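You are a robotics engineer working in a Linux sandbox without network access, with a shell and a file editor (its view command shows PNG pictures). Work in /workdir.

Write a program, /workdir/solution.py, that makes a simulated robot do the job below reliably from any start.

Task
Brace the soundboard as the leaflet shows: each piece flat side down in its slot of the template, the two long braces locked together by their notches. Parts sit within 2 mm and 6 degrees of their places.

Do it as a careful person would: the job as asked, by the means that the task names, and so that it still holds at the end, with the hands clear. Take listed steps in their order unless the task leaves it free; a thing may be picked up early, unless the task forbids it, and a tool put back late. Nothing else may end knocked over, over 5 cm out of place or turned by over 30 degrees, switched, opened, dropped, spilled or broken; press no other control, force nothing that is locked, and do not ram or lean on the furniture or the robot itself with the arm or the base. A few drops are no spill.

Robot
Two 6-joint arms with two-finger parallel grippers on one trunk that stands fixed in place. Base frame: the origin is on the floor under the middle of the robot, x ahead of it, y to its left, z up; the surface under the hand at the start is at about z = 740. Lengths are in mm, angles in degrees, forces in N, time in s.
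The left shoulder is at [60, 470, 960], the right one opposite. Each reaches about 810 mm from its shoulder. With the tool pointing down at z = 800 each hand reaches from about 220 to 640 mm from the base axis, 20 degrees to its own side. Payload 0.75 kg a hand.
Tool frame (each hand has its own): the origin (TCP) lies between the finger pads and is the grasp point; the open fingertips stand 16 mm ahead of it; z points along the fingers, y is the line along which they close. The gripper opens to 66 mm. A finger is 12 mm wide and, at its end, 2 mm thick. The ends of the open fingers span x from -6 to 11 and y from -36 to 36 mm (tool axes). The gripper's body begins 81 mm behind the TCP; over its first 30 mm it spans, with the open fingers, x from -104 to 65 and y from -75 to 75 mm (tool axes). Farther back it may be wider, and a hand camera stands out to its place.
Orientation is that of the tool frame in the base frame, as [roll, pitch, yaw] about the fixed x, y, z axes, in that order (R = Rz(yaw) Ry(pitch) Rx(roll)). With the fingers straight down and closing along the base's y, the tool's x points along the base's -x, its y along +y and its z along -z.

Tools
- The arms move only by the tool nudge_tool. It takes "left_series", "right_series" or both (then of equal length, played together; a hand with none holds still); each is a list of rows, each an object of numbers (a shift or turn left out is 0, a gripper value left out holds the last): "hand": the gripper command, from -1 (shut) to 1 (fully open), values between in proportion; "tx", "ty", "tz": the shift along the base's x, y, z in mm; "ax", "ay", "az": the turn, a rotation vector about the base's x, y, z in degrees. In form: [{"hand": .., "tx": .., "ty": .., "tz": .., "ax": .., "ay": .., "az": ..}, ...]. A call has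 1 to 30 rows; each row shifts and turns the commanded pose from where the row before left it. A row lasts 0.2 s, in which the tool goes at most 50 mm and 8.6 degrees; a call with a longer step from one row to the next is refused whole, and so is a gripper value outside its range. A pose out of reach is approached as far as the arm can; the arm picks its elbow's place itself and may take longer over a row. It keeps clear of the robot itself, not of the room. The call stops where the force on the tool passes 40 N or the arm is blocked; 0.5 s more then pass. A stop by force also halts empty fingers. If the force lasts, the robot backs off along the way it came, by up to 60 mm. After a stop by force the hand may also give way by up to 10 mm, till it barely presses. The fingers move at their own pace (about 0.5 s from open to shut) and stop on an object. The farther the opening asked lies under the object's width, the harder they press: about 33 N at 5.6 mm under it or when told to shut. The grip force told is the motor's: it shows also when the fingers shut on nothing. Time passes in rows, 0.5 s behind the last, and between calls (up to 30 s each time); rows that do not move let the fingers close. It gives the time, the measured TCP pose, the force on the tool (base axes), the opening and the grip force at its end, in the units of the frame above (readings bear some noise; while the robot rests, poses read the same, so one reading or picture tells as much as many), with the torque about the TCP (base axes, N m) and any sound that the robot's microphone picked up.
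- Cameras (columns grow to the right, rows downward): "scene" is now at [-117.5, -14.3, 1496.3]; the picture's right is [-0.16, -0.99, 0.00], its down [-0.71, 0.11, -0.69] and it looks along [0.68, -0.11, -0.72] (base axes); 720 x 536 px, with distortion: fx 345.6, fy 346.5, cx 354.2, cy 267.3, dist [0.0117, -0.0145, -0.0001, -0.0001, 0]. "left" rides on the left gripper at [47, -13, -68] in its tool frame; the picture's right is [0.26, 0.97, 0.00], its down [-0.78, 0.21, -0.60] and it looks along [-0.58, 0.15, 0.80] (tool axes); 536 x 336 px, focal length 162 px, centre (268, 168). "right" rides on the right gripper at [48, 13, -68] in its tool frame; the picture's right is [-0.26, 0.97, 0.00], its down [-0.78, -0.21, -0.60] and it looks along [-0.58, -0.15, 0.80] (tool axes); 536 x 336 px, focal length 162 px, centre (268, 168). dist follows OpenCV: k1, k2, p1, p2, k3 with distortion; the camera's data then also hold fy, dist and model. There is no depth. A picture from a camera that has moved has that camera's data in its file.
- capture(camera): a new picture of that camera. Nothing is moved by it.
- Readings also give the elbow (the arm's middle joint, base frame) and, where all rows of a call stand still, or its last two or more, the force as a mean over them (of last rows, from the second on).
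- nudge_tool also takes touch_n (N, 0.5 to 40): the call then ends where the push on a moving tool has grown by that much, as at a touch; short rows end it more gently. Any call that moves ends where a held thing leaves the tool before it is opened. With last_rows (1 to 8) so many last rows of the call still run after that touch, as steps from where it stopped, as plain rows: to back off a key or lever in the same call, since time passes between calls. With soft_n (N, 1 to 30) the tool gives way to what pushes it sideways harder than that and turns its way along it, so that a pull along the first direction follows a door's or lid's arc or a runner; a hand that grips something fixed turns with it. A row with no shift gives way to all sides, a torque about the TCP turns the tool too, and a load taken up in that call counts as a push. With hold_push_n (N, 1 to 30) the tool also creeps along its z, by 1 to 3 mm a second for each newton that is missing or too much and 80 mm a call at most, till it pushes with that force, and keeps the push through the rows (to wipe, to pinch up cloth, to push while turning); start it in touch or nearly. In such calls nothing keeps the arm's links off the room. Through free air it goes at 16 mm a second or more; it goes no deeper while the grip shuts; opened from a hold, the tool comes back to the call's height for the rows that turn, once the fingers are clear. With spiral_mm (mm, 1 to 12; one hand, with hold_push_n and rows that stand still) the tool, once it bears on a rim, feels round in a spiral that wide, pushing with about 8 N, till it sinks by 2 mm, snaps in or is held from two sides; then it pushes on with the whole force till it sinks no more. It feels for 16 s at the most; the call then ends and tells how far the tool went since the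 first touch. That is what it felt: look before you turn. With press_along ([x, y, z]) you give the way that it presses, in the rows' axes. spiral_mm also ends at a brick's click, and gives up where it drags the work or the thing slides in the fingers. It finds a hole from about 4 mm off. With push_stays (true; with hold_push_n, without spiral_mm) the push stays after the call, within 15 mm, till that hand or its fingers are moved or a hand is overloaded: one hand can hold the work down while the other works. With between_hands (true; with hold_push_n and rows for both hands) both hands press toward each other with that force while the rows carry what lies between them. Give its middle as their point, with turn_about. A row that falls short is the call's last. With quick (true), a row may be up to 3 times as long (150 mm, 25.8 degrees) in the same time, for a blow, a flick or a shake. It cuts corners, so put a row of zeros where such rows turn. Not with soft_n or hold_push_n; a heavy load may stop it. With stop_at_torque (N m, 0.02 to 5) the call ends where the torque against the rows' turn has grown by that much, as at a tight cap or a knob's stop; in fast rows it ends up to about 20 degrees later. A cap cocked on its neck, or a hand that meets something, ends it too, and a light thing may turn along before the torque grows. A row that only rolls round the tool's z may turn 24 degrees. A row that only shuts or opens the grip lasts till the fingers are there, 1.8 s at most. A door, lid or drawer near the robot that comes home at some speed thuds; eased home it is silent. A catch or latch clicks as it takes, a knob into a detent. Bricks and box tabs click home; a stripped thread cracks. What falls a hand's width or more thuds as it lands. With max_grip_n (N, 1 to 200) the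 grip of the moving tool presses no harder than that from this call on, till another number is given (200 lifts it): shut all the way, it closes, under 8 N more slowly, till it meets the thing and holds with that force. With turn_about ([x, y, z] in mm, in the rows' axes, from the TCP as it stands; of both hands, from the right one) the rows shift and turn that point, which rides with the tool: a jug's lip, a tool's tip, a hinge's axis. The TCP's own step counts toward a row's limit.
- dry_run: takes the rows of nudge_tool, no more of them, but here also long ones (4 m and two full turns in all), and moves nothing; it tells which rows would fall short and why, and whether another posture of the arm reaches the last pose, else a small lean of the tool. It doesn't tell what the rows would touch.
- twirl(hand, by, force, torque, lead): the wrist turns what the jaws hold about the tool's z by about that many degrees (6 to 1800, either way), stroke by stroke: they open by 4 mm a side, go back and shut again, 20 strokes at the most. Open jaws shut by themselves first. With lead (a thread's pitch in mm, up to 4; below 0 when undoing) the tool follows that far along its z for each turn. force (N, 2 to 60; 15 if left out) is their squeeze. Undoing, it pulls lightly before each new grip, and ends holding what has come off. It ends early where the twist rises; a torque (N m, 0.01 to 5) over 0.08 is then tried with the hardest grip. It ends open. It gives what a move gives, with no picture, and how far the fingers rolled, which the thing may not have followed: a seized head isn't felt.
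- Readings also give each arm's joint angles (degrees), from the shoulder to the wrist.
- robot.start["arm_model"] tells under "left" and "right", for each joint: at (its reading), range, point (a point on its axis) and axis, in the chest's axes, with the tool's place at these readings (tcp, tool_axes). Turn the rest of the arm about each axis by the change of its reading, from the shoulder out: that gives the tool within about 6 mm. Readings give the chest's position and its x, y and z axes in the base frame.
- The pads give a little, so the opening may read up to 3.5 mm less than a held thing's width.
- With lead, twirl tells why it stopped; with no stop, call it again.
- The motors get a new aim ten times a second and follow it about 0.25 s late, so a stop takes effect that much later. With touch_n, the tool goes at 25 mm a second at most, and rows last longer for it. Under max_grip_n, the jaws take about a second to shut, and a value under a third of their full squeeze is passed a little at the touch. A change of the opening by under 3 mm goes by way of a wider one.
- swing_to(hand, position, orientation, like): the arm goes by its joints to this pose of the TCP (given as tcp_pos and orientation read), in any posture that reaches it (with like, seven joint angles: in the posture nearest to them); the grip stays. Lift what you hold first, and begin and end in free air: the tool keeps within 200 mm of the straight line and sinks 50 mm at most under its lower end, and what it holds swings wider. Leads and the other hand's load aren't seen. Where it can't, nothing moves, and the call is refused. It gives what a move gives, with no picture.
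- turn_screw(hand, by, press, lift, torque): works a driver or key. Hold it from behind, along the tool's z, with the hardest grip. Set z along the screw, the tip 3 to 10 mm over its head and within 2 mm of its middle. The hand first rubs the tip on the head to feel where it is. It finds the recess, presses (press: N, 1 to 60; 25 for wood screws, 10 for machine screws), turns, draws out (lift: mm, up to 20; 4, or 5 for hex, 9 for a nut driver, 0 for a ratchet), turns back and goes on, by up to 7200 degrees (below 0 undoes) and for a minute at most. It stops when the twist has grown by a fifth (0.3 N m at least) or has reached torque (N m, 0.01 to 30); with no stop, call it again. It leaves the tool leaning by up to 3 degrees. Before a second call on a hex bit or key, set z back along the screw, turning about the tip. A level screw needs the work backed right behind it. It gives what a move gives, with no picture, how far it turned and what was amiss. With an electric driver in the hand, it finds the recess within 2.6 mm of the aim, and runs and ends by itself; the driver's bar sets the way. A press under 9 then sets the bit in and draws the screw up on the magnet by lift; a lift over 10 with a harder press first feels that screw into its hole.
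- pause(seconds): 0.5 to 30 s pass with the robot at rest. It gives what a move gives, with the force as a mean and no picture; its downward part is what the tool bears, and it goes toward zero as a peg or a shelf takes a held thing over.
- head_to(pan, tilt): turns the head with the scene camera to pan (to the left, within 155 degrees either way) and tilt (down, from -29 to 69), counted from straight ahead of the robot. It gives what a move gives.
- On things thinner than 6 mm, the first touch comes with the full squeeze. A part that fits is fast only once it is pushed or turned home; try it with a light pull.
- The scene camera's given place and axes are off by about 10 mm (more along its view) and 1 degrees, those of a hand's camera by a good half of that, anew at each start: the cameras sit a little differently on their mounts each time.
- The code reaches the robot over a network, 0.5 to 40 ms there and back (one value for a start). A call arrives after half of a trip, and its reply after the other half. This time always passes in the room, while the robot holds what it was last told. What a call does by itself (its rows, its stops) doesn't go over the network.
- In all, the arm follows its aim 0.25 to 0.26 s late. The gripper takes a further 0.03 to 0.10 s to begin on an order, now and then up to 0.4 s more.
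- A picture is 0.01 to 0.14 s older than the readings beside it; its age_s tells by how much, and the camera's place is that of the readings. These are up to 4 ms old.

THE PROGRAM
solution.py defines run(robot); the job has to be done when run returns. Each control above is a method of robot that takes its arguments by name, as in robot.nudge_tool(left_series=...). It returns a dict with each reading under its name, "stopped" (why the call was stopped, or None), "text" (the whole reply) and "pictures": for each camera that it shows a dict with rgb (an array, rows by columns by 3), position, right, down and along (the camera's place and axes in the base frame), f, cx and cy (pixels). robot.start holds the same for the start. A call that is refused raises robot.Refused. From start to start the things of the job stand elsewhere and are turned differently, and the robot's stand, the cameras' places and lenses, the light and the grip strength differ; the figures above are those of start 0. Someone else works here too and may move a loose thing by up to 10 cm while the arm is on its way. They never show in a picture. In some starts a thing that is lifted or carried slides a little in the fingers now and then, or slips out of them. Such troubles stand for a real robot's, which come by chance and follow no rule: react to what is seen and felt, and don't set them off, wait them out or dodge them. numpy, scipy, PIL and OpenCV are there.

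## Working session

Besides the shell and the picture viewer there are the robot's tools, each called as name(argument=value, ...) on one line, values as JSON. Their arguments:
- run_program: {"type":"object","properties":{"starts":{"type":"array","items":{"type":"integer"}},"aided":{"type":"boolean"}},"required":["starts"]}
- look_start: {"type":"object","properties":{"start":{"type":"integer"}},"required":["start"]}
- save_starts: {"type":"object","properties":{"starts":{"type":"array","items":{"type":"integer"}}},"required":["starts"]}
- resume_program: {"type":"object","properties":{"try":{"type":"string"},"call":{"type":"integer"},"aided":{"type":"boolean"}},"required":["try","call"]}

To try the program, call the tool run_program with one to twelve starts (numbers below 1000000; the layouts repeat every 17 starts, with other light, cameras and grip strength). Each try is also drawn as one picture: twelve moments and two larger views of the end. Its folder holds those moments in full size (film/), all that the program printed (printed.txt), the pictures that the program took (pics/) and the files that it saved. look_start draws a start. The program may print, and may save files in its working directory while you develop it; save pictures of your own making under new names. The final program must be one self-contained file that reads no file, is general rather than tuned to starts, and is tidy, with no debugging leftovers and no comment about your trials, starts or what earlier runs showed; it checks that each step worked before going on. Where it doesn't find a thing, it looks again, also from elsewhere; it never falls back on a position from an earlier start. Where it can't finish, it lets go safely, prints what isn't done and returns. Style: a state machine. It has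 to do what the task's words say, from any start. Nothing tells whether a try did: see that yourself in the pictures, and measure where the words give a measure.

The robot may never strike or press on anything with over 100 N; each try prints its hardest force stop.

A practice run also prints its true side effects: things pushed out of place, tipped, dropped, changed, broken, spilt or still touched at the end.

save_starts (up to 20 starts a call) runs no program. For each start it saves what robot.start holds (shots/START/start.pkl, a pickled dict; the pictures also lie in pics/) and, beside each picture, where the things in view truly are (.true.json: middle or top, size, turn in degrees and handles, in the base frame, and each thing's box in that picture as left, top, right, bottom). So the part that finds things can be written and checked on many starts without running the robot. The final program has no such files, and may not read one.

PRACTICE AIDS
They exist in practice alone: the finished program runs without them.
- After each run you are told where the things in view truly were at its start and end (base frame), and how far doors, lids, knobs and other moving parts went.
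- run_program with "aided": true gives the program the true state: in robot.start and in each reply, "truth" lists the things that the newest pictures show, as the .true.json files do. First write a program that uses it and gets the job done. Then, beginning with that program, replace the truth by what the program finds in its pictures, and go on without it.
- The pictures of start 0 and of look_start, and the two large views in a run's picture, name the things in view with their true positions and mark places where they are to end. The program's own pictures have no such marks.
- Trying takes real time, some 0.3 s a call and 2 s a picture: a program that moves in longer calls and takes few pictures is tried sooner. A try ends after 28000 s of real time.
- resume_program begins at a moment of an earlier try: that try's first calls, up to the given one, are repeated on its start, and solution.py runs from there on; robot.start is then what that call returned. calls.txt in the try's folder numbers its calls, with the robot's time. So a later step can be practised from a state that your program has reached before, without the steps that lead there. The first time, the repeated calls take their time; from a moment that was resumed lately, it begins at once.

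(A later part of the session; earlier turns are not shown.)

View /workdir/tmp/v.png

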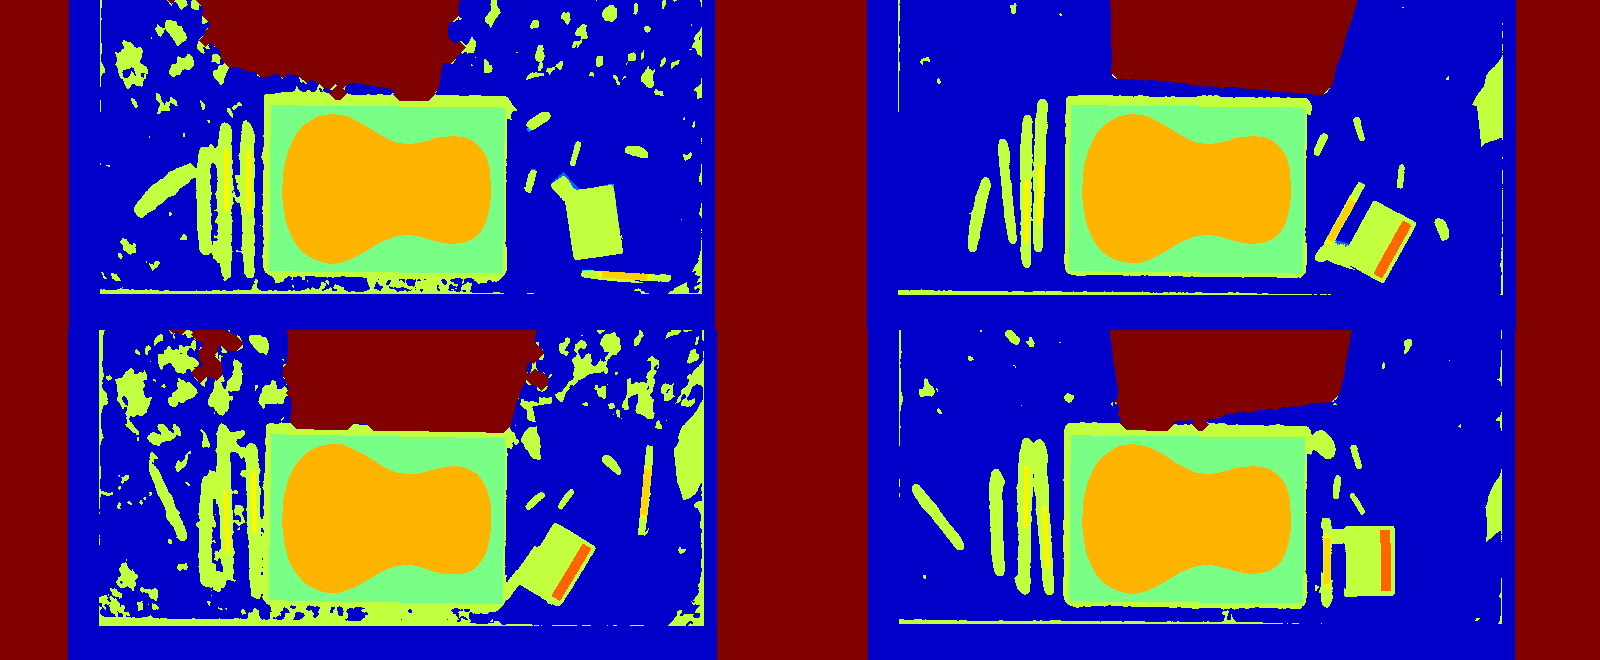

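```bash
cd /workdir; wc -l src/*.py tmp/exp1.py; cat src/a_geo.py src/b_kin.py src/c_view.py
```

```text
  101 src/a_geo.py
   46 src/b_kin.py
  141 src/c_view.py
  208 src/d_template.py
   89 src/e_solid.py
  189 src/f_piece.py
  214 src/g_arm.py
  101 src/h_bench.py
   53 tmp/exp1.py
 1142 total
import copy

import numpy as np
import cv2
from scipy import ndimage
from scipy.interpolate import CubicSpline
from scipy.linalg import block_diag
from scipy.spatial import ConvexHull
from scipy.spatial.transform import Rotation

DEG = np.pi / 180


# ----------------------------------------------------------------------------
# Rigid motions, as 4 x 4 matrices in mm
# ----------------------------------------------------------------------------

def frame(rotation=None, origin=(0, 0, 0)):
    pose = np.eye(4)
    if rotation is not None:
        pose[:3, :3] = rotation
    pose[:3, 3] = origin
    return pose


def shift(x=0.0, y=0.0, z=0.0):
    return frame(None, (x, y, z))


def turn(axis, degrees):
    c, s = np.cos(degrees * DEG), np.sin(degrees * DEG)
    i, j = {"x": (1, 2), "y": (2, 0), "z": (0, 1)}[axis]
    pose = np.eye(4)
    pose[i, i], pose[i, j], pose[j, i], pose[j, j] = c, -s, s, c
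    return pose


def flat_pose(x, y, z, yaw):
    return shift(x, y, z) @ turn("z", yaw)


def inverse(pose):
    return frame(pose[:3, :3].T, -pose[:3, :3].T @ pose[:3, 3])


def apply(pose, points):
    return np.asarray(points) @ pose[:3, :3].T + pose[:3, 3]


def twist(step):
    """The motion of a step: three shifts in mm and a rotation vector in degrees."""
    return frame(cv2.Rodrigues(np.asarray(step[3:], float) * DEG)[0], step[:3])


def twists(steps):
    poses = np.tile(np.eye(4), (len(steps), 1, 1))
    poses[:, :3, :3] = Rotation.from_rotvec(steps[:, 3:], degrees=True).as_matrix()
    poses[:, :3, 3] = steps[:, :3]
    return poses


def rotation_vector(matrix):
    return Rotation.from_matrix(matrix).as_rotvec(degrees=True)


def offset(start, end):
    """The step from start to end, in the axes of start."""
    motion = inverse(start) @ end
    return np.r_[motion[:3, 3], rotation_vector(motion[:3, :3])]


def difference(start, end):
    """The step from start to end, in the base's axes."""
    return np.r_[end[:3, 3] - start[:3, 3], rotation_vector(end[:3, :3] @ start[:3, :3].T)]


def moved(pose, step):
    """The pose after a step in the base's axes."""
    return frame(twist(step)[:3, :3] @ pose[:3, :3], pose[:3, 3] + step[:3])


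def raised(pose, height):
    return shift(z=height) @ pose


def yaw_of(pose):
    return np.arctan2(pose[1, 0], pose[0, 0]) / DEG


def wrap(degrees, period=360):
    return (degrees + period / 2) % period - period / 2


def norm(vector):
    return float(np.linalg.norm(vector))


def unit(vectors):
    return vectors / np.maximum(np.linalg.norm(vectors, axis=-1, keepdims=True), 1e-9)


# ----------------------------------------------------------------------------
# The arms' kinematics
# ----------------------------------------------------------------------------

SIDE = {"left": -1, "right": 1}
UPPER_ARM, ELBOW_OFFSET, FOREARM, HAND = 300.0, 60.0, 300.0, 200.0
JOINT_MIN = np.array([-175, -104, 2, -175, -105, -175.0])
JOINT_MAX = np.array([175, 70, 178, 175, 126, 175.0])
POINTING_DOWN = turn("y", 180)


def shoulder(side):
    return np.array([60.0, -470.0 * SIDE[side], 960.0])


def links(side, q):
    """The frames at the shoulder, the elbow, the wrist and the TCP."""
    sign = SIDE[side]
    upper = frame(None, shoulder(side)) @ turn("z", sign * q[0]) @ turn("y", q[1])
    elbow = upper @ shift(ELBOW_OFFSET, 0, UPPER_ARM) @ turn("y", q[2] - 90)
    wrist = elbow @ shift(FOREARM) @ turn("x", sign * q[3]) @ turn("y", q[4])
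    return upper, elbow, wrist, wrist @ turn("x", sign * q[5]) @ shift(HAND) @ turn("y", 90)


def forward(side, q):
    return links(side, q)[3]


def joints_for(side, pose):
    """The joint angles that give this pose of the TCP, or None beyond the arm's length."""
    sign = SIDE[side]
    wrist = pose[:3, 3] - HAND * pose[:3, 2] - shoulder(side)
    upper, bend = np.hypot(UPPER_ARM, ELBOW_OFFSET), np.arctan2(ELBOW_OFFSET, UPPER_ARM)
    cosine = (wrist @ wrist - upper ** 2 - FOREARM ** 2) / (2 * upper * FOREARM)
    if abs(cosine) >= 1:
        return None
    fold = np.arccos(cosine)
    lean = (np.arctan2(np.hypot(wrist[0], wrist[1]), wrist[2])
            - np.arctan2(FOREARM * np.sin(fold), upper + FOREARM * cosine))
    q = np.array([np.arctan2(wrist[1], wrist[0]), lean - bend, fold + bend]) / DEG
    rest = (turn("z", q[0]) @ turn("y", q[1] + q[2] - 90)).T[:3, :3] @ (pose @ turn("y", -90))[:3, :3]
    hand = np.array([np.arctan2(rest[1, 0], -rest[2, 0]), np.arccos(np.clip(rest[0, 0], -1, 1)),
                     np.arctan2(rest[0, 1], rest[0, 2])]) / DEG
    return np.r_[q, hand] * [sign, 1, 1, sign, 1, sign]


# ----------------------------------------------------------------------------
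# Pictures, and fitting a pose to edges in them
# ----------------------------------------------------------------------------

def given_pose(picture):
    axes = np.array([picture["right"], picture["down"], picture["along"]], float).T
    return frame(Rotation.from_matrix(axes).as_matrix(), picture["position"])


def sample(image, pixels):
    """The image's values at any array of (column, row) places."""
    places = (pixels - 0.5).astype(np.float32).reshape(-1, 1, 2)
    parts = [cv2.remap(image, places[i:i + 30000], None, cv2.INTER_LINEAR, borderMode=cv2.BORDER_REPLICATE)
             for i in range(0, len(places), 30000)]
    shape = pixels.shape[:-1] + image.shape[2:]
    return np.concatenate(parts).reshape(shape) if parts else np.zeros(shape, np.float32)


def blurred(image, sigma):
    return cv2.GaussianBlur(image.astype(np.float32), (0, 0), sigma)


def lattice(area, cell):
    return np.meshgrid(np.arange(area[0], area[1], cell), np.arange(area[2], area[3], cell), indexing="ij")


def ramp(values, low, high):
    return np.clip((values - low) / (high - low), 0, 1)


class Camera:
    """A lens at a pose. The robot hides some of its pixels, and pieces cover some more."""

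    def __init__(self, picture, pose):
        self.pose = pose
        self.focal = np.array([picture["f"], picture.get("fy", picture["f"])])
        self.centre = np.array([picture["cx"], picture["cy"]])
        self.dist = np.array(picture.get("dist", np.zeros(5)), float)
        self.size = np.array(np.shape(picture["rgb"])[1::-1])
        self.hidden = self.covered = np.zeros(self.size[::-1], np.float32)

    @property
    def eye(self):
        return self.pose[:3, 3]

    def lens(self, local):
        flat = local[..., :2] / np.maximum(local[..., 2:], 1e-3)
        if self.dist.any():
            r2 = np.minimum((flat ** 2).sum(-1, keepdims=True), 2.5)
            flat = flat * (1 + r2 * (self.dist[0] + r2 * (self.dist[1] + r2 * self.dist[4])))
        return np.clip(flat * self.focal + self.centre, -5000, 5000)

    def project(self, points, pose=None):
        return self.lens(apply(inverse(self.pose if pose is None else pose), points))

    def sees(self, pixels):
        return ((pixels > 3) & (pixels < self.size - 3)).all(-1) & (sample(self.hidden, pixels) < 0.3)

    def normals(self, points, tangents, across):
        """Pixels of edge points, the edges' normals there, and pixels per mm along across."""
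        pixels = self.project(points)
        along = unit(self.project(points + 0.05 * tangents) - pixels)
        normals = np.stack([along[:, 1], -along[:, 0]], -1)
        scale = ((self.project(points + 0.05 * across) - pixels) * normals).sum(1) / 0.05
        return pixels, normals * np.where(scale < 0, -1, 1)[:, None], abs(scale)

    def slopes(self, points, normals, pose):
        """How far points move along their normals in the picture for a step of a pose that carries them."""
        pixels = self.project(points)
        pull = np.stack([((self.project(points + 0.01 * axis) - pixels) * normals).sum(1) / 0.01
                         for axis in np.eye(3)], -1)
        return np.c_[pull @ pose[:3, :3], DEG * np.cross(points - pose[:3, 3], pull) @ pose[:3, :3]]


class View(Camera):
    """A picture, with how sure its camera's pose is."""

    def __init__(self, name, picture, pose, spread, gains=(1, 1, 1)):
        super().__init__(picture, pose)
        self.name, self.spread, self.located = name, spread, False
        self.raw = np.asarray(picture["rgb"], np.float32)[..., :3]
        self.balance(gains)

    def balance(self, gains):
        self.rgb = blurred(self.raw * np.array(gains, np.float32), 0.6)
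        self.blurs = {}

    def layers(self, blur):
        """For each pixel: how pale it is, how much like fresh wood, and whether the robot leaves it free."""
        if blur not in self.blurs:
            red, green, blue = (blurred(self.rgb, blur) if blur else self.rgb).transpose(2, 0, 1) + 5
            woody = ramp(red / green, 0.85, 1.0) * ramp(red / green, 1.62, 1.42) * ramp(blue / red, 0.9, 0.78)
            seen = np.pad(1 - self.hidden[2:-2, 2:-2], 2)
            self.blurs[blur] = np.dstack([np.log(green + blue), woody, seen]).astype(np.float32)
        return self.blurs[blur]


def strongest_step(rise, places, reach):
    """The place and height of the best peak in each row of rise; near ones are preferred."""
    rows = np.arange(len(rise))
    peak = np.zeros(rise.shape, bool)
    peak[:, 1:-1] = (rise[:, 1:-1] >= rise[:, :-2]) & (rise[:, 1:-1] > rise[:, 2:])
    best = np.argmax(rise * peak * (1 - 0.4 * (places / reach) ** 2), 1)
    height = (rise * peak)[rows, best]
    weight = np.maximum(rise - 0.6 * height[:, None], 0) * (abs(places - places[best][:, None]) < 1.1)
    return (weight * places).sum(1) / np.maximum(weight.sum(1), 1e-6), height


def jacobian(function, x, step=1e-3):
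    value = function(x)
    return value, np.stack([(function(x + step * axis) - value) / step for axis in np.eye(len(x))], -1)


def robust_fit(misses, x, prior, noise, rounds=3):
    """Gauss-Newton on misses(x) with outliers damped; prior is the information of x about 0."""
    for _ in range(rounds):
        value, slope = jacobian(misses, x)
        weight = 1 / (1 + (value / noise) ** 2) ** 2 / noise ** 2
        information = (slope.T * weight) @ slope + prior
        x = x - np.linalg.solve(information, slope.T @ (weight * value) + prior @ x)
    return x, np.linalg.inv(information)


def anneal(score, spread, blurs, seed=0, count=400):
    """Search for the step with the best score(steps, blur), from wide to narrow."""
    random = np.random.default_rng(seed)
    mean, scatter = np.zeros(len(spread)), spread
    information = np.linalg.inv(spread)
    for blur in blurs:
        steps = random.multivariate_normal(mean, scatter, count, method="eigh")
        steps[0] = mean
        merit = score(steps, blur) - 0.002 * np.einsum("ni,ij,nj->n", steps, information, steps)
        best = steps[np.argsort(-merit)[:count // 12]]
        mean, scatter = best.mean(0), 0.9 * np.cov(best.T) + 0.3 * scatter
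    return mean


def spread_of(*sigmas):
    return np.diag(np.array(sigmas, float) ** 2)
```

```bash
cd /workdir; cat src/d_template.py src/e_solid.py src/f_piece.py
```

```text
# ----------------------------------------------------------------------------
# The template. Its frame lies on the floor of the slots where the long braces
# cross; x runs to the neck.
# ----------------------------------------------------------------------------

BENCH_Z = 740.0
BOARD_Z = 752.0
FLOOR_Z = 755.0
SLOT_DEPTH = 2.8
BOARD_BOX = (-258.0, 208.0, -165.0, 165.0)
NOTCH_AT = 26.0
SOUND_HOLE = (70.0, 43.85)
OUTLINE = (202.0, 203.2, 201.4, 191.7, 172.3, 147.2, 119.7, 98.2, 95.0,
           108.1, 134.6, 164.7, 188.3, 204.0, 213.6, 216.4, 214.8, 213.4)
OUTLINE_ANGLES = (0, 13.21, 22.97, 31.17, 38.35, 45.28, 53.32, 66.88, 83.93,
                  99.46, 111.34, 120.0, 127.98, 136.2, 144.96, 155.11, 168.48, 180)

# name: kind of piece, x, y, turn, length, width; in the leaflet's order
SLOTS = {
    "bridge plate": ("bridge plate", -75.1, 0.0, 90, 85.1, 33.1),
    "notched long brace": ("notched long brace", -18.45, -18.45, 45, 293.5, 8.9),
    "lapped long brace": ("lapped long brace", -18.45, 18.45, -45, 293.5, 8.9),
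    "long tone bar": ("long tone bar", -134.0, -13.0, 74, 197.5, 8.9),
    "short tone bar": ("short tone bar", -177.7, 17.0, 74, 141.6, 8.9),
    "far lower finger brace": ("finger brace", -11.0, 59.0, 45, 45.3, 7.9),
    "near lower finger brace": ("finger brace", -11.0, -59.0, -45, 45.3, 7.9),
    "far upper finger brace": ("finger brace", 93.0, 53.0, 0, 45.3, 7.9),
    "near upper finger brace": ("finger brace", 93.0, -53.0, 0, 45.3, 7.9),
    "flat neck brace": ("flat neck brace", 157.0, 0.0, 90, 121.1, 19.0),
    "thick cross bar": ("thick cross bar", 128.0, 0.0, 90, 171.3, 11.9),
}
ORANGE = np.array([160.0, 95.0, 55.0])


def slot_pose(name):
    return flat_pose(*SLOTS[name][1:3], 0, SLOTS[name][3])


def outline(count):
    """Points round the template's edge, and the outward normals there."""
    curve = CubicSpline(np.array(OUTLINE_ANGLES) * DEG, OUTLINE, bc_type="clamped")
    angle = np.linspace(-np.pi, np.pi, count, endpoint=False)
    radius, slope = curve(abs(angle))[:, None], (curve(abs(angle), 1) * np.sign(angle))[:, None]
    out = np.c_[np.cos(angle), np.sin(angle), 0 * angle]
    round_ = np.c_[-np.sin(angle), np.cos(angle), 0 * angle]
    return radius * out - [20, 0, 0], unit(radius * out - slope * round_)


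def template_edges():
    """Points where dark meets orange, the normals into the orange, its width, and the slots' names."""
    parts = [(*outline(360), 6.0, "")]
    angle = np.linspace(0, 2 * np.pi, 80, endpoint=False)
    ring = np.c_[np.cos(angle), np.sin(angle), 0 * angle]
    parts.append((ring * SOUND_HOLE[1] + [SOUND_HOLE[0], 0, 0], -ring, 4.0, ""))
    for name, (_, _, _, _, length, width) in SLOTS.items():
        pose = slot_pose(name)
        along = np.linspace(2.5 - length / 2, length / 2 - 2.5, int(length / 4))
        if "long brace" in name:
            along = along[abs(along - NOTCH_AT) > 8]
        across = np.linspace(2.5 - width / 2, width / 2 - 2.5, max(3, int(width / 3)))
        for sign in (1, -1):
            for x, y, axis, room in ((along, sign * width / 2, 1, width), (sign * length / 2, across, 0, length)):
                points = apply(pose, np.stack(np.broadcast_arrays(x, y, 0.0), -1))
                parts.append((points, np.tile(-sign * pose[:3, axis], (len(points), 1)), room, name))
    return (np.vstack([p[0] for p in parts]), np.vstack([p[1] for p in parts]),
            np.concatenate([[p[2]] * len(p[0]) for p in parts]),
            np.concatenate([[p[3]] * len(p[0]) for p in parts]))


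def orangeness(rgb):
    red, green = rgb[..., 0], rgb[..., 1]
    return ramp((red - green) / (red + 25), 0.19, 0.30) * ramp(red, 50, 85)


class Template:
    """The template's place on the bench; it also tells where a camera truly is."""

    def __init__(self, pose):
        self.pose = pose
        points, normals, self.room, self.names = template_edges()
        self.points, self.normals = apply(pose, points), normals @ pose[:3, :3].T
        self.filled = set()

    @classmethod
    def search(cls, view):
        """Find the template in a picture of the whole bench; None where it doesn't show."""
        cell, area, half = 4.0, (0, 1100, -800, 800), 68
        xs, ys = lattice(area, cell)
        pixels = view.project(np.dstack([xs, ys, 0 * xs + FLOOR_Z]))
        seen = sample(view.rgb, pixels) * view.sees(pixels)[..., None]
        seen = blurred(np.dstack([seen[..., 0] - seen[..., 1], 0.4 * seen[..., 0]]), 0.8)
        best = (0.0, None)
        for yaw in range(0, 360, 4):
            sketch = cls.sketch(yaw, cell, half)
            match = cv2.matchTemplate(seen, sketch, cv2.TM_CCOEFF_NORMED)
            _, value, _, (column, row) = cv2.minMaxLoc(match)
            if value > best[0]:
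                best = value, flat_pose(area[0] + (row + half) * cell, area[2] + (column + half) * cell,
                                        FLOOR_Z, yaw)
        if best[0] < 0.25:
            return None
        template, given = cls(best[1]), view.pose
        view.spread = spread_of(10, 10, 10, 1.5, 1.5, 1.5)
        if not template.locate(view):
            return None
        pose = given @ inverse(view.pose) @ template.pose
        template = cls(flat_pose(pose[0, 3], pose[1, 3], FLOOR_Z, yaw_of(pose)))
        view.pose = template.pose @ inverse(pose) @ given
        return template

    @staticmethod
    def sketch(yaw, cell, half):
        image = np.full((2 * half + 1, 2 * half + 1, 2), (-25, 22), np.float32)

        def fill(points, colour):
            corners = apply(turn("z", yaw), points)[:, 1::-1] / cell + half
            cv2.fillPoly(image, [np.int32(corners * 16)], colour, shift=4)

        x0, x1, y0, y1 = BOARD_BOX
        fill(np.array([[x0, y0, 0], [x1, y0, 0], [x1, y1, 0], [x0, y1, 0]]), (30, 60))
        points, normals = outline(60)
        fill(points + 5 * normals, (55, 60))
        fill(points - 2 * normals, (12, 26))
        angle = np.linspace(0, 2 * np.pi, 20)
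        fill(np.c_[np.cos(angle), np.sin(angle), 0 * angle] * SOUND_HOLE[1] + [SOUND_HOLE[0], 0, 0], (30, 60))
        for name, (*_, length, width) in SLOTS.items():
            box = np.array([[-1, -1, 0], [1, -1, 0], [1, 1, 0], [-1, 1, 0]]) * [length / 2, width / 2 - 2, 0]
            fill(apply(slot_pose(name), box), (55, 60))
        return blurred(image, 0.8)

    def slot(self, name):
        return self.pose @ slot_pose(name)

    def open_edges(self):
        return ~np.isin(self.names, list(self.filled))

    def match(self, view, reach):
        """The edge points that are found, where, the normals, and how many ought to show."""
        towards = ((view.eye - self.points) * self.normals).sum(1)
        points = self.points + np.outer(towards < 0, [0, 0, SLOT_DEPTH])
        pixels, normals, scale = view.normals(points, np.cross(self.normals, [0, 0, 1]), self.normals)
        showing = (self.room - SLOT_DEPTH * abs(towards) / max(view.eye[2] - FLOOR_Z, 1)) * scale
        keep = self.open_edges() & (showing > (1.5 if view.name == "scene" else 3)) & view.sees(pixels)
        keep &= sample(view.covered, pixels) < 0.3
        points, pixels, normals = points[keep], pixels[keep], normals[keep]
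        places = np.arange(-reach - 1.5, reach + 1.51, 0.25)
        rgb = sample(view.rgb, pixels[:, None] + places[:, None] * normals[:, None])
        rise = rgb[:, 8:-4, 0] - rgb[:, 4:-8, 0]
        if view.name != "scene":
            rise = rise * (orangeness(rgb[:, 12:]) > 0.1)
        place, height = strongest_step(rise, places[6:-6], reach)
        found = height > 7
        return points[found], (pixels + place[:, None] * normals)[found], normals[found], len(points)

    def coarse_step(self, view, start, spread, seed):
        keep = np.flatnonzero(self.open_edges())[::3]
        bright = apply(inverse(start), self.points[keep] + 3 * self.normals[keep])
        dark = apply(inverse(start), self.points[keep] - 7 * self.normals[keep])
        orange = orangeness(view.rgb) * (1 - view.hidden)
        count = max(view.sees(view.lens(bright)).sum(), 20)

        def score(steps, blur):
            poses, image = twists(steps), np.pad(blurred(orange, blur)[1:-1, 1:-1], 1)
            sums = [sample(image, view.lens((points - poses[:, None, :3, 3]) @ poses[:, :3, :3])).sum(1)
                    for points in (bright, dark)]
            return (sums[0] - sums[1]) / count

        blurs = np.array([5, 5, 4, 4, 3, 3, 2, 2, 1.5, 1.5, 1]) * (0.4 if view.name == "scene" else 1)
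        return anneal(score, spread, blurs, seed)

    def locate(self, view, attempts=3):
        """Correct the view's pose by the template's edges; False where too little of them shows."""
        start, spread = view.pose, view.spread
        prior, best = np.linalg.inv(spread), None
        if self.match(view, 2)[3] < 30:
            return False
        for attempt in range(attempts + 1):
            step = self.coarse_step(view, start, spread, attempt) if attempt else np.zeros(6)
            for reach in (6, 4, 2.5, 2, 1.5):
                view.pose = start @ twist(step)
                points, pixels, normals, showing = self.match(view, reach)

                def misses(x):
                    return ((view.project(points, start @ twist(x)) - pixels) * normals).sum(1)

                step, scatter = robust_fit(misses, step, prior, reach / 3)
            hits = int((abs(misses(step)) < 0.5).sum())
            if step @ prior @ step < 60 and (best is None or hits > best[0]):
                best = hits, hits / max(showing, 1), step, scatter
            if best and best[1] > 0.75 and best[0] > 60:
                break
        if not best or best[0] < 30 or best[1] < 0.45:
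            view.pose = start
            return False
        view.pose, view.spread, view.located = start @ twist(best[2]), best[3], True
        return True

    def gains(self, view):
        """The gains that give the slots' floor its known colour in this view."""
        keep = self.open_edges() & (self.room > 7)
        pixels = view.project(self.points[keep] + 4 * self.normals[keep])
        colours = sample(view.raw, pixels[view.sees(pixels)])
        if len(colours) < 40:
            return None
        red = colours[:, 0] / np.maximum(colours[:, 1], 1)
        return ORANGE / np.median(colours[red >= np.median(red)], 0)


# ----------------------------------------------------------------------------
# The shape of a hand and its arm, in convex parts
# ----------------------------------------------------------------------------

MOUNT = {"left": twist([47.7, -12.6, -68, -31.13, -23.97, 72.44]),
         "right": twist([47.5, 12.6, -67, -25.67, -33.37, 100.8])}
FINGERTIP = np.array([3.0, 0.0, 17.1])
PAD_GAP = 0.33
# Cuts through a finger: z, least x, greatest x, thickness
FINGER_END = ((17.1, -1.95, 7.9, 1.9), (2.1, -4.4, 11.2, 7.6))
FINGER = (FINGER_END[0], (-34, -12, 17.5, 27), (-45, -18, 27, 29), (-81, -22, 24, 24))


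def box(low, high):
    return np.array([[x, y, z] for x in (low[0], high[0]) for y in (low[1], high[1]) for z in (low[2], high[2])], float)


def finger_part(cuts, opening, sign):
    return np.array([[x, sign * (opening / 2 + PAD_GAP + y), z]
                     for z, x0, x1, thickness in cuts for x in (x0, x1) for y in (0, thickness)])


def finger_parts(opening):
    return [finger_part(cuts, opening, sign) for cuts in zip(FINGER, FINGER[1:]) for sign in (1, -1)]


def body_parts(side):
    return [box((-104, -75, -135), (65, 75, -81)), box((-45, -45, -230), (45, 45, -135)),
            apply(MOUNT[side], box((-21, -21, -25), (21, 21, 0)))]


def arm_parts(side, q):
    _, elbow, wrist, _ = links(side, q)
    return [apply(elbow, box((-45, -40, -45), (FOREARM + 20, 40, 45))),
            apply(elbow @ turn("y", 90 - q[2]), box((-ELBOW_OFFSET - 40, -55, -UPPER_ARM), (0, 55, 20)))]


def filled(corners, counts):
    """A lattice of points through a part with eight corners."""
    points = corners.reshape(2, 2, 2, 3)
    for axis, count in enumerate(counts):
        points = np.linspace(points.take(0, axis), points.take(1, axis), count, axis=axis)
    return points.reshape(-1, 3)


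def hand_points(side, opening):
    tips = [filled(finger_part(FINGER_END, opening, sign), (6, 5, 2)) for sign in (1, -1)]
    return np.vstack(tips + [filled(part, (6, 4, 3)) for part in finger_parts(opening)[:4]]
                     + [filled(part, (3, 7, 2) if i else (14, 12, 2)) for i, part in enumerate(body_parts(side))])


def shadow(view, parts):
    """The pixels that these parts, given in the base frame, may cover."""
    mask = np.zeros(view.hidden.shape, np.uint8)
    for corners in parts:
        local = apply(inverse(view.pose), filled(corners, (6, 6, 6)))
        local = local[local[:, 2] > 3]
        if len(local) > 2:
            cv2.fillConvexPoly(mask, cv2.convexHull(np.int32(view.lens(local) * 8 - 4)), 1, shift=3)
    return cv2.dilate(mask, np.ones((5, 5))).astype(np.float32)


def fingertip_edges(view, opening, reach):
    """Points of the fingertips' outline, where a view posed in the tool's frame shows them, and the normals."""
    found = []
    for sign in (1, -1):
        corners = finger_part(FINGER_END, opening, sign)
        pixels = view.project(corners)
        hull = ConvexHull(pixels).vertices
        for a, b in zip(hull, np.roll(hull, -1)):
            length = norm(pixels[b] - pixels[a])
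            if min(a, b) > 3 or a ^ b not in (1, 2, 4) or length < 5:
                continue
            points = corners[a] + np.linspace(0.2, 0.8, int(length / 2))[:, None] * (corners[b] - corners[a])
            normal = (pixels[b] - pixels[a])[::-1] * [1, -1] / length
            places = np.arange(-reach - 1, reach + 1.01, 0.25)
            green = sample(view.rgb[..., 1], view.project(points)[:, None] + places[:, None] * normal)
            place, height = strongest_step(green[:, 4:] - green[:, :-4], places[2:-2], reach)
            found += [(p, view.project(p) + d * normal, normal) for p, d in zip(points[height > 8], place[height > 8])]
    return [np.array(column) for column in zip(*found)] if len(found) > 15 else None


def behind_box(low, high, eye, points):
    """Whether a box lies between the eye and each point, all in the box's frame."""
    rays = points - eye
    cuts = (np.array([low, high])[:, None] - eye) / np.where(abs(rays) < 1e-9, 1e-9, rays)
    return np.maximum(cuts.min(0).max(1), 0) < np.minimum(cuts.max(0).min(1), 1)


# ----------------------------------------------------------------------------
# The pieces. A piece's frame lies in the middle of its flat side; x runs along
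# it (to the notch, where it has one) and z up. It is known by the outline of
# its upper face, which is the brightest thing about.
# ----------------------------------------------------------------------------

NOTCH_WIDTH, NOTCH_DEPTH = 9.0, 8.0


class Shape:
    """A bar whose upper face follows a profile of (x, height)."""

    def __init__(self, width, profile, notch=None):
        self.profile = np.array(profile, float)
        length, self.height = 2 * self.profile[-1, 0], self.profile[:, 1].max()
        self.length, self.width, self.notch = length, width, notch
        self.high = np.array([length / 2, width / 2, self.height])
        self.low = self.high * [-1, -1, 0]
        self.corners = box(self.low, self.high)
        self.thin = self.height < 8
        x, y = np.reshape(np.meshgrid(np.linspace(-0.5, 0.5, int(length)) * length,
                                      np.linspace(-0.5, 0.5, int(width) + 6) * width), (2, -1))
        self.skin = np.c_[x, y, self.top(x)]
        along = np.linspace(1.5 - length / 2, length / 2 - 1.5, int(np.clip(length / 2, 24, 110)))
        if notch == "up":
            along = along[abs(along - NOTCH_AT) > NOTCH_WIDTH / 2 + 1.5]
        across = np.linspace(1.3 - width / 2, width / 2 - 1.3, max(5, int(width / 2)))
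        rims = [(along, sign * width / 2, (0, sign)) for sign in (1, -1)]
        rims += [(sign * length / 2, across, (sign, 0)) for sign in (1, -1)]
        x, y, ox, oy = np.hstack([np.broadcast_arrays(x, y, *out) for x, y, out in rims])
        rise = (self.top(0.999 * x + 0.01) - self.top(0.999 * x - 0.01)) / 0.02
        self.points = np.c_[x, y, self.top(x)]
        self.faces = unit(np.c_[-rise, 0 * x, 1 + 0 * x])
        self.outwards = unit(np.c_[ox, oy, ox * rise])
        self.tangents = np.cross(self.faces, self.outwards)
        self.at_end = ox != 0
        # For the coarse search: two to four stretches of each side, and the two ends
        stretches = 4 if length > 150 else 2
        group = np.where(self.at_end, 2 * stretches + (ox > 0), (x / length + 0.5) * stretches // 1 + stretches * (oy > 0))
        self.coarse = np.array([np.flatnonzero(group == g)[np.linspace(0, (group == g).sum() - 1, 5).round().astype(int)]
                                for g in range(2 * stretches + 2)])

    def top(self, x):
        return np.interp(x, *self.profile.T)

    def showing(self, view, pose, others=()):
        """Which points of the outline ought to show; others are (shape, pose) of what may hide them."""
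        points = apply(pose, self.points)
        rays = unit(apply(inverse(pose), view.eye) - self.points)
        keep = ((rays * self.faces).sum(1) > 0.15) & view.sees(view.project(points))
        for shape, place in others:
            back = inverse(place)
            keep &= ~behind_box(shape.low - 0.5, shape.high + 0.5, apply(back, view.eye), apply(back, points))
        return keep

    def contrast(self, view, poses, blur=0.0):
        """For each pose and each stretch of the outline: how far it is paler inside than out, and how much shows."""
        index = self.coarse.ravel()
        step = max(1.3, (1.4 + blur) * norm(poses[0, :3, 3] - view.eye) / view.focal[0])
        inward = np.minimum(step, np.where(self.at_end, 6, self.width / 2))[index, None]
        points = np.vstack([self.points[index] - inward * self.outwards[index],
                            self.points[index] + (step + 0.5) * self.outwards[index]])
        local = inverse(view.pose) @ poses
        pixels = view.lens(points @ local[:, :3, :3].transpose(0, 2, 1) + local[:, None, :3, 3])
        pale, woody, seen = sample(view.layers(blur), pixels).reshape(len(poses), 2, -1, 3).transpose(3, 1, 0, 2)
        rays = unit(local[:, :3, 3])
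        facing = -(rays[:, :, None] * local[:, :3, :3]).sum(1) @ self.faces[index].T
        shows = seen.min(0) * ramp(facing, 0.05, 0.25)
        value = np.tanh((pale[0] - pale[1]) / 0.3)
        value = np.minimum(value, value * woody[0]) * shows
        return [part.reshape(len(poses), -1, 5).mean(2) for part in (value, shows)]

    def merit(self, views, poses, blur=0.0):
        """How well each pose explains the views, from below 0 up to 1."""
        value, shows = np.sum([self.contrast(view, poses, blur) for view in views], axis=0)
        stretches = (value + 0.3 * 0.25) / (shows + 0.25)
        return 0.6 * stretches.mean(1) + 0.4 * stretches.min(1)

    def match(self, view, pose, reach, others=()):
        """The numbers of the outline's points that are found, where, the normals, and how many ought to show."""
        index = np.flatnonzero(self.showing(view, pose, others))
        axes = pose[:3, :3].T
        pixels, normals, scale = view.normals(apply(pose, self.points[index]), self.tangents[index] @ axes,
                                              self.outwards[index] @ axes)
        places = np.arange(-reach - 1.5, reach + 1.51, 0.25)
        green = sample(view.rgb[..., 1], pixels[:, None] + places[:, None] * normals[:, None])
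        bright = np.maximum(green[:, :-12], green[:, 2:-10])
        fall = (green[:, 4:-8] - green[:, 8:-4]) * ramp(bright, 0.55 * bright.max(1, keepdims=True, initial=1), 
                                                         0.9 * bright.max(1, keepdims=True, initial=1) + 1)
        place, height = strongest_step(fall, places[6:-6], reach)
        found = (height > 7) & (scale * np.where(self.at_end[index], self.length, self.width) > 1.5)
        return index[found], (pixels + place[:, None] * normals)[found], normals[found], len(index)


def tapered(length, height, taper=1.0, end=None):
    half, end = length / 2, end or height
    return (-half, end), (taper - half, height), (half - taper, height), (half, end)


LONG_PROFILE = ((-146, 4), (-98.5, 12.1), (-59.5, 10), (-13.5, 16), (96, 16), (146, 4))
SHAPES = {
    "bridge plate": Shape(32, tapered(84, 4.4)),
    "notched long brace": Shape(8, LONG_PROFILE, "up"),
    "lapped long brace": Shape(8, LONG_PROFILE, "down"),
    "long tone bar": Shape(8, tapered(196, 13, 42, 4)),
    "short tone bar": Shape(8, tapered(140, 13, 39, 4)),
    "finger brace": Shape(7, tapered(44, 11, 12.4, 4)),
    "flat neck brace": Shape(18, tapered(120, 6)),
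    "thick cross bar": Shape(11, tapered(170, 17, 42, 7)),
}


def candidates(shape, views, places, stances, count):
    """Likely poses of a piece, best first, with their merits. Its middle is over one of the places."""
    view, poses = views[0], []
    pale, woody, seen = view.layers(0).transpose(2, 0, 1)
    across = 2 * int((shape.width + 16) * view.focal[0] / norm(places.mean(0) - view.eye)) + 3
    standing_out = (pale - cv2.erode(blurred(pale, 1), np.ones((across, across))) > 0.3) & (woody > 0.4)
    possible = cv2.dilate((standing_out | (seen < 0.5)).astype(np.float32), np.ones((2, 2)))
    spine = np.linspace(-0.42, 0.42, 9) * shape.length
    spine = np.c_[spine, 0 * spine, shape.top(spine)]
    for stance in stances:
        middles = places[sample(possible, view.project(places + [0, 0, apply(stance, spine[4])[2]])) > 0.5]
        for yaw in np.arange(0, 360 if shape.notch else 180, min(8, 400 / shape.length)):
            turned = turn("z", yaw) @ stance
            keep = sample(possible, view.project(middles[:, None] + apply(turned, spine))).mean(1) > 0.85
            poses.append(np.tile(turned, (keep.sum(), 1, 1)))
            poses[-1][:, :3, 3] += middles[keep]
    poses = np.concatenate(poses)
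    blur = 2 if len(stances) > 2 else 0
    merits = np.concatenate([shape.merit(views, poses[i:i + 4000], blur) for i in range(0, len(poses), 4000)] + [[]])
    found = []
    while len(found) < count and len(poses) and merits.max() > 0.1:
        best = poses[np.argmax(merits)]
        free = 1.0 if blur else 0.002
        spread = spread_of(2, 1.5, 3 * free, 8 * free, 5 * free, 200 / shape.length)
        found.append(settle(shape, views, best, spread, (2, 2, 1, 1, 1, 0, 0, 0) if blur else (0, 0, 0, 0)))
        near = inverse(best) @ poses
        apart = (abs(near[:, :2, 3]) > [0.3 * shape.length, 8]).any(1) | (abs(near[:, 1, 1]) < 0.94)
        poses, merits = poses[apart], merits[apart]
    return sorted(found, key=lambda entry: -entry[1])


def settle(shape, views, pose, spread, blurs=(3, 3, 2, 2, 1, 1, 0, 0, 0), seed=0):
    """The best pose about a given one, and its merit. The spread is in the piece's own axes."""
    step = anneal(lambda steps, blur: shape.merit(views, pose @ twists(steps), blur), spread, blurs, seed)
    pose = pose @ twist(step)
    return pose, float(shape.merit(views, pose[None])[0])


class Fit:
    """A piece's pose fitted to the edges in some views, whose own poses may give a little."""

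    def __init__(self, shape, views, start, prior, spread, others=(), reaches=(3, 2, 1.5, 1.5)):
        self.shape, self.pose, self.views = shape, start, [copy.copy(view) for view in views]
        size = 6 + 7 * len(views)
        known = block_diag(np.linalg.inv(spread), *[block_diag(np.linalg.inv(view.spread), 25) for view in views])
        swell = np.zeros(len(views))
        for reach in reaches:
            matches = [shape.match(view, self.pose, reach, others) for view in self.views]
            for _ in range(2):
                misses, slopes = zip(*[self.misses(i, *match[:3], swell[i], size) for i, match in enumerate(matches)])
                miss, slope = np.concatenate(misses), np.vstack(slopes)
                weight = 1 / (1 + (3 * miss / reach) ** 2) ** 2 / 0.4 ** 2
                state = np.concatenate([offset(prior, self.pose)] + [
                    np.r_[offset(given.pose, view.pose), s] for given, view, s in zip(views, self.views, swell)])
                scatter = np.linalg.inv((slope.T * weight) @ slope + known)
                step = -scatter @ (slope.T @ (weight * miss) + known @ state)
                self.pose = self.pose @ twist(step[:6])
                for view, part in zip(self.views, step[6:].reshape(-1, 7)):
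                    view.pose = view.pose @ twist(part[:6])
                swell += step[12::7]
        self.spread = scatter[:6, :6]
        self.strain = float(state @ known @ state)
        self.hits = [match[0][abs(miss) < 0.6] for match, miss in zip(matches, misses)]
        self.shown = [match[3] for match in matches]
        self.share = sum(map(len, self.hits)) / max(sum(self.shown), 10)

    def misses(self, number, index, pixels, normals, swell, size):
        view = self.views[number]
        points = apply(self.pose, self.shape.points[index])
        miss = ((view.project(points) - pixels) * normals).sum(1)
        slope = np.zeros((len(index), size))
        slope[:, :6] = view.slopes(points, normals, self.pose)
        slope[:, 6 + 7 * number:12 + 7 * number] = -view.slopes(points, normals, view.pose)
        slope[:, 12 + 7 * number] = 1
        return miss + swell, slope
```

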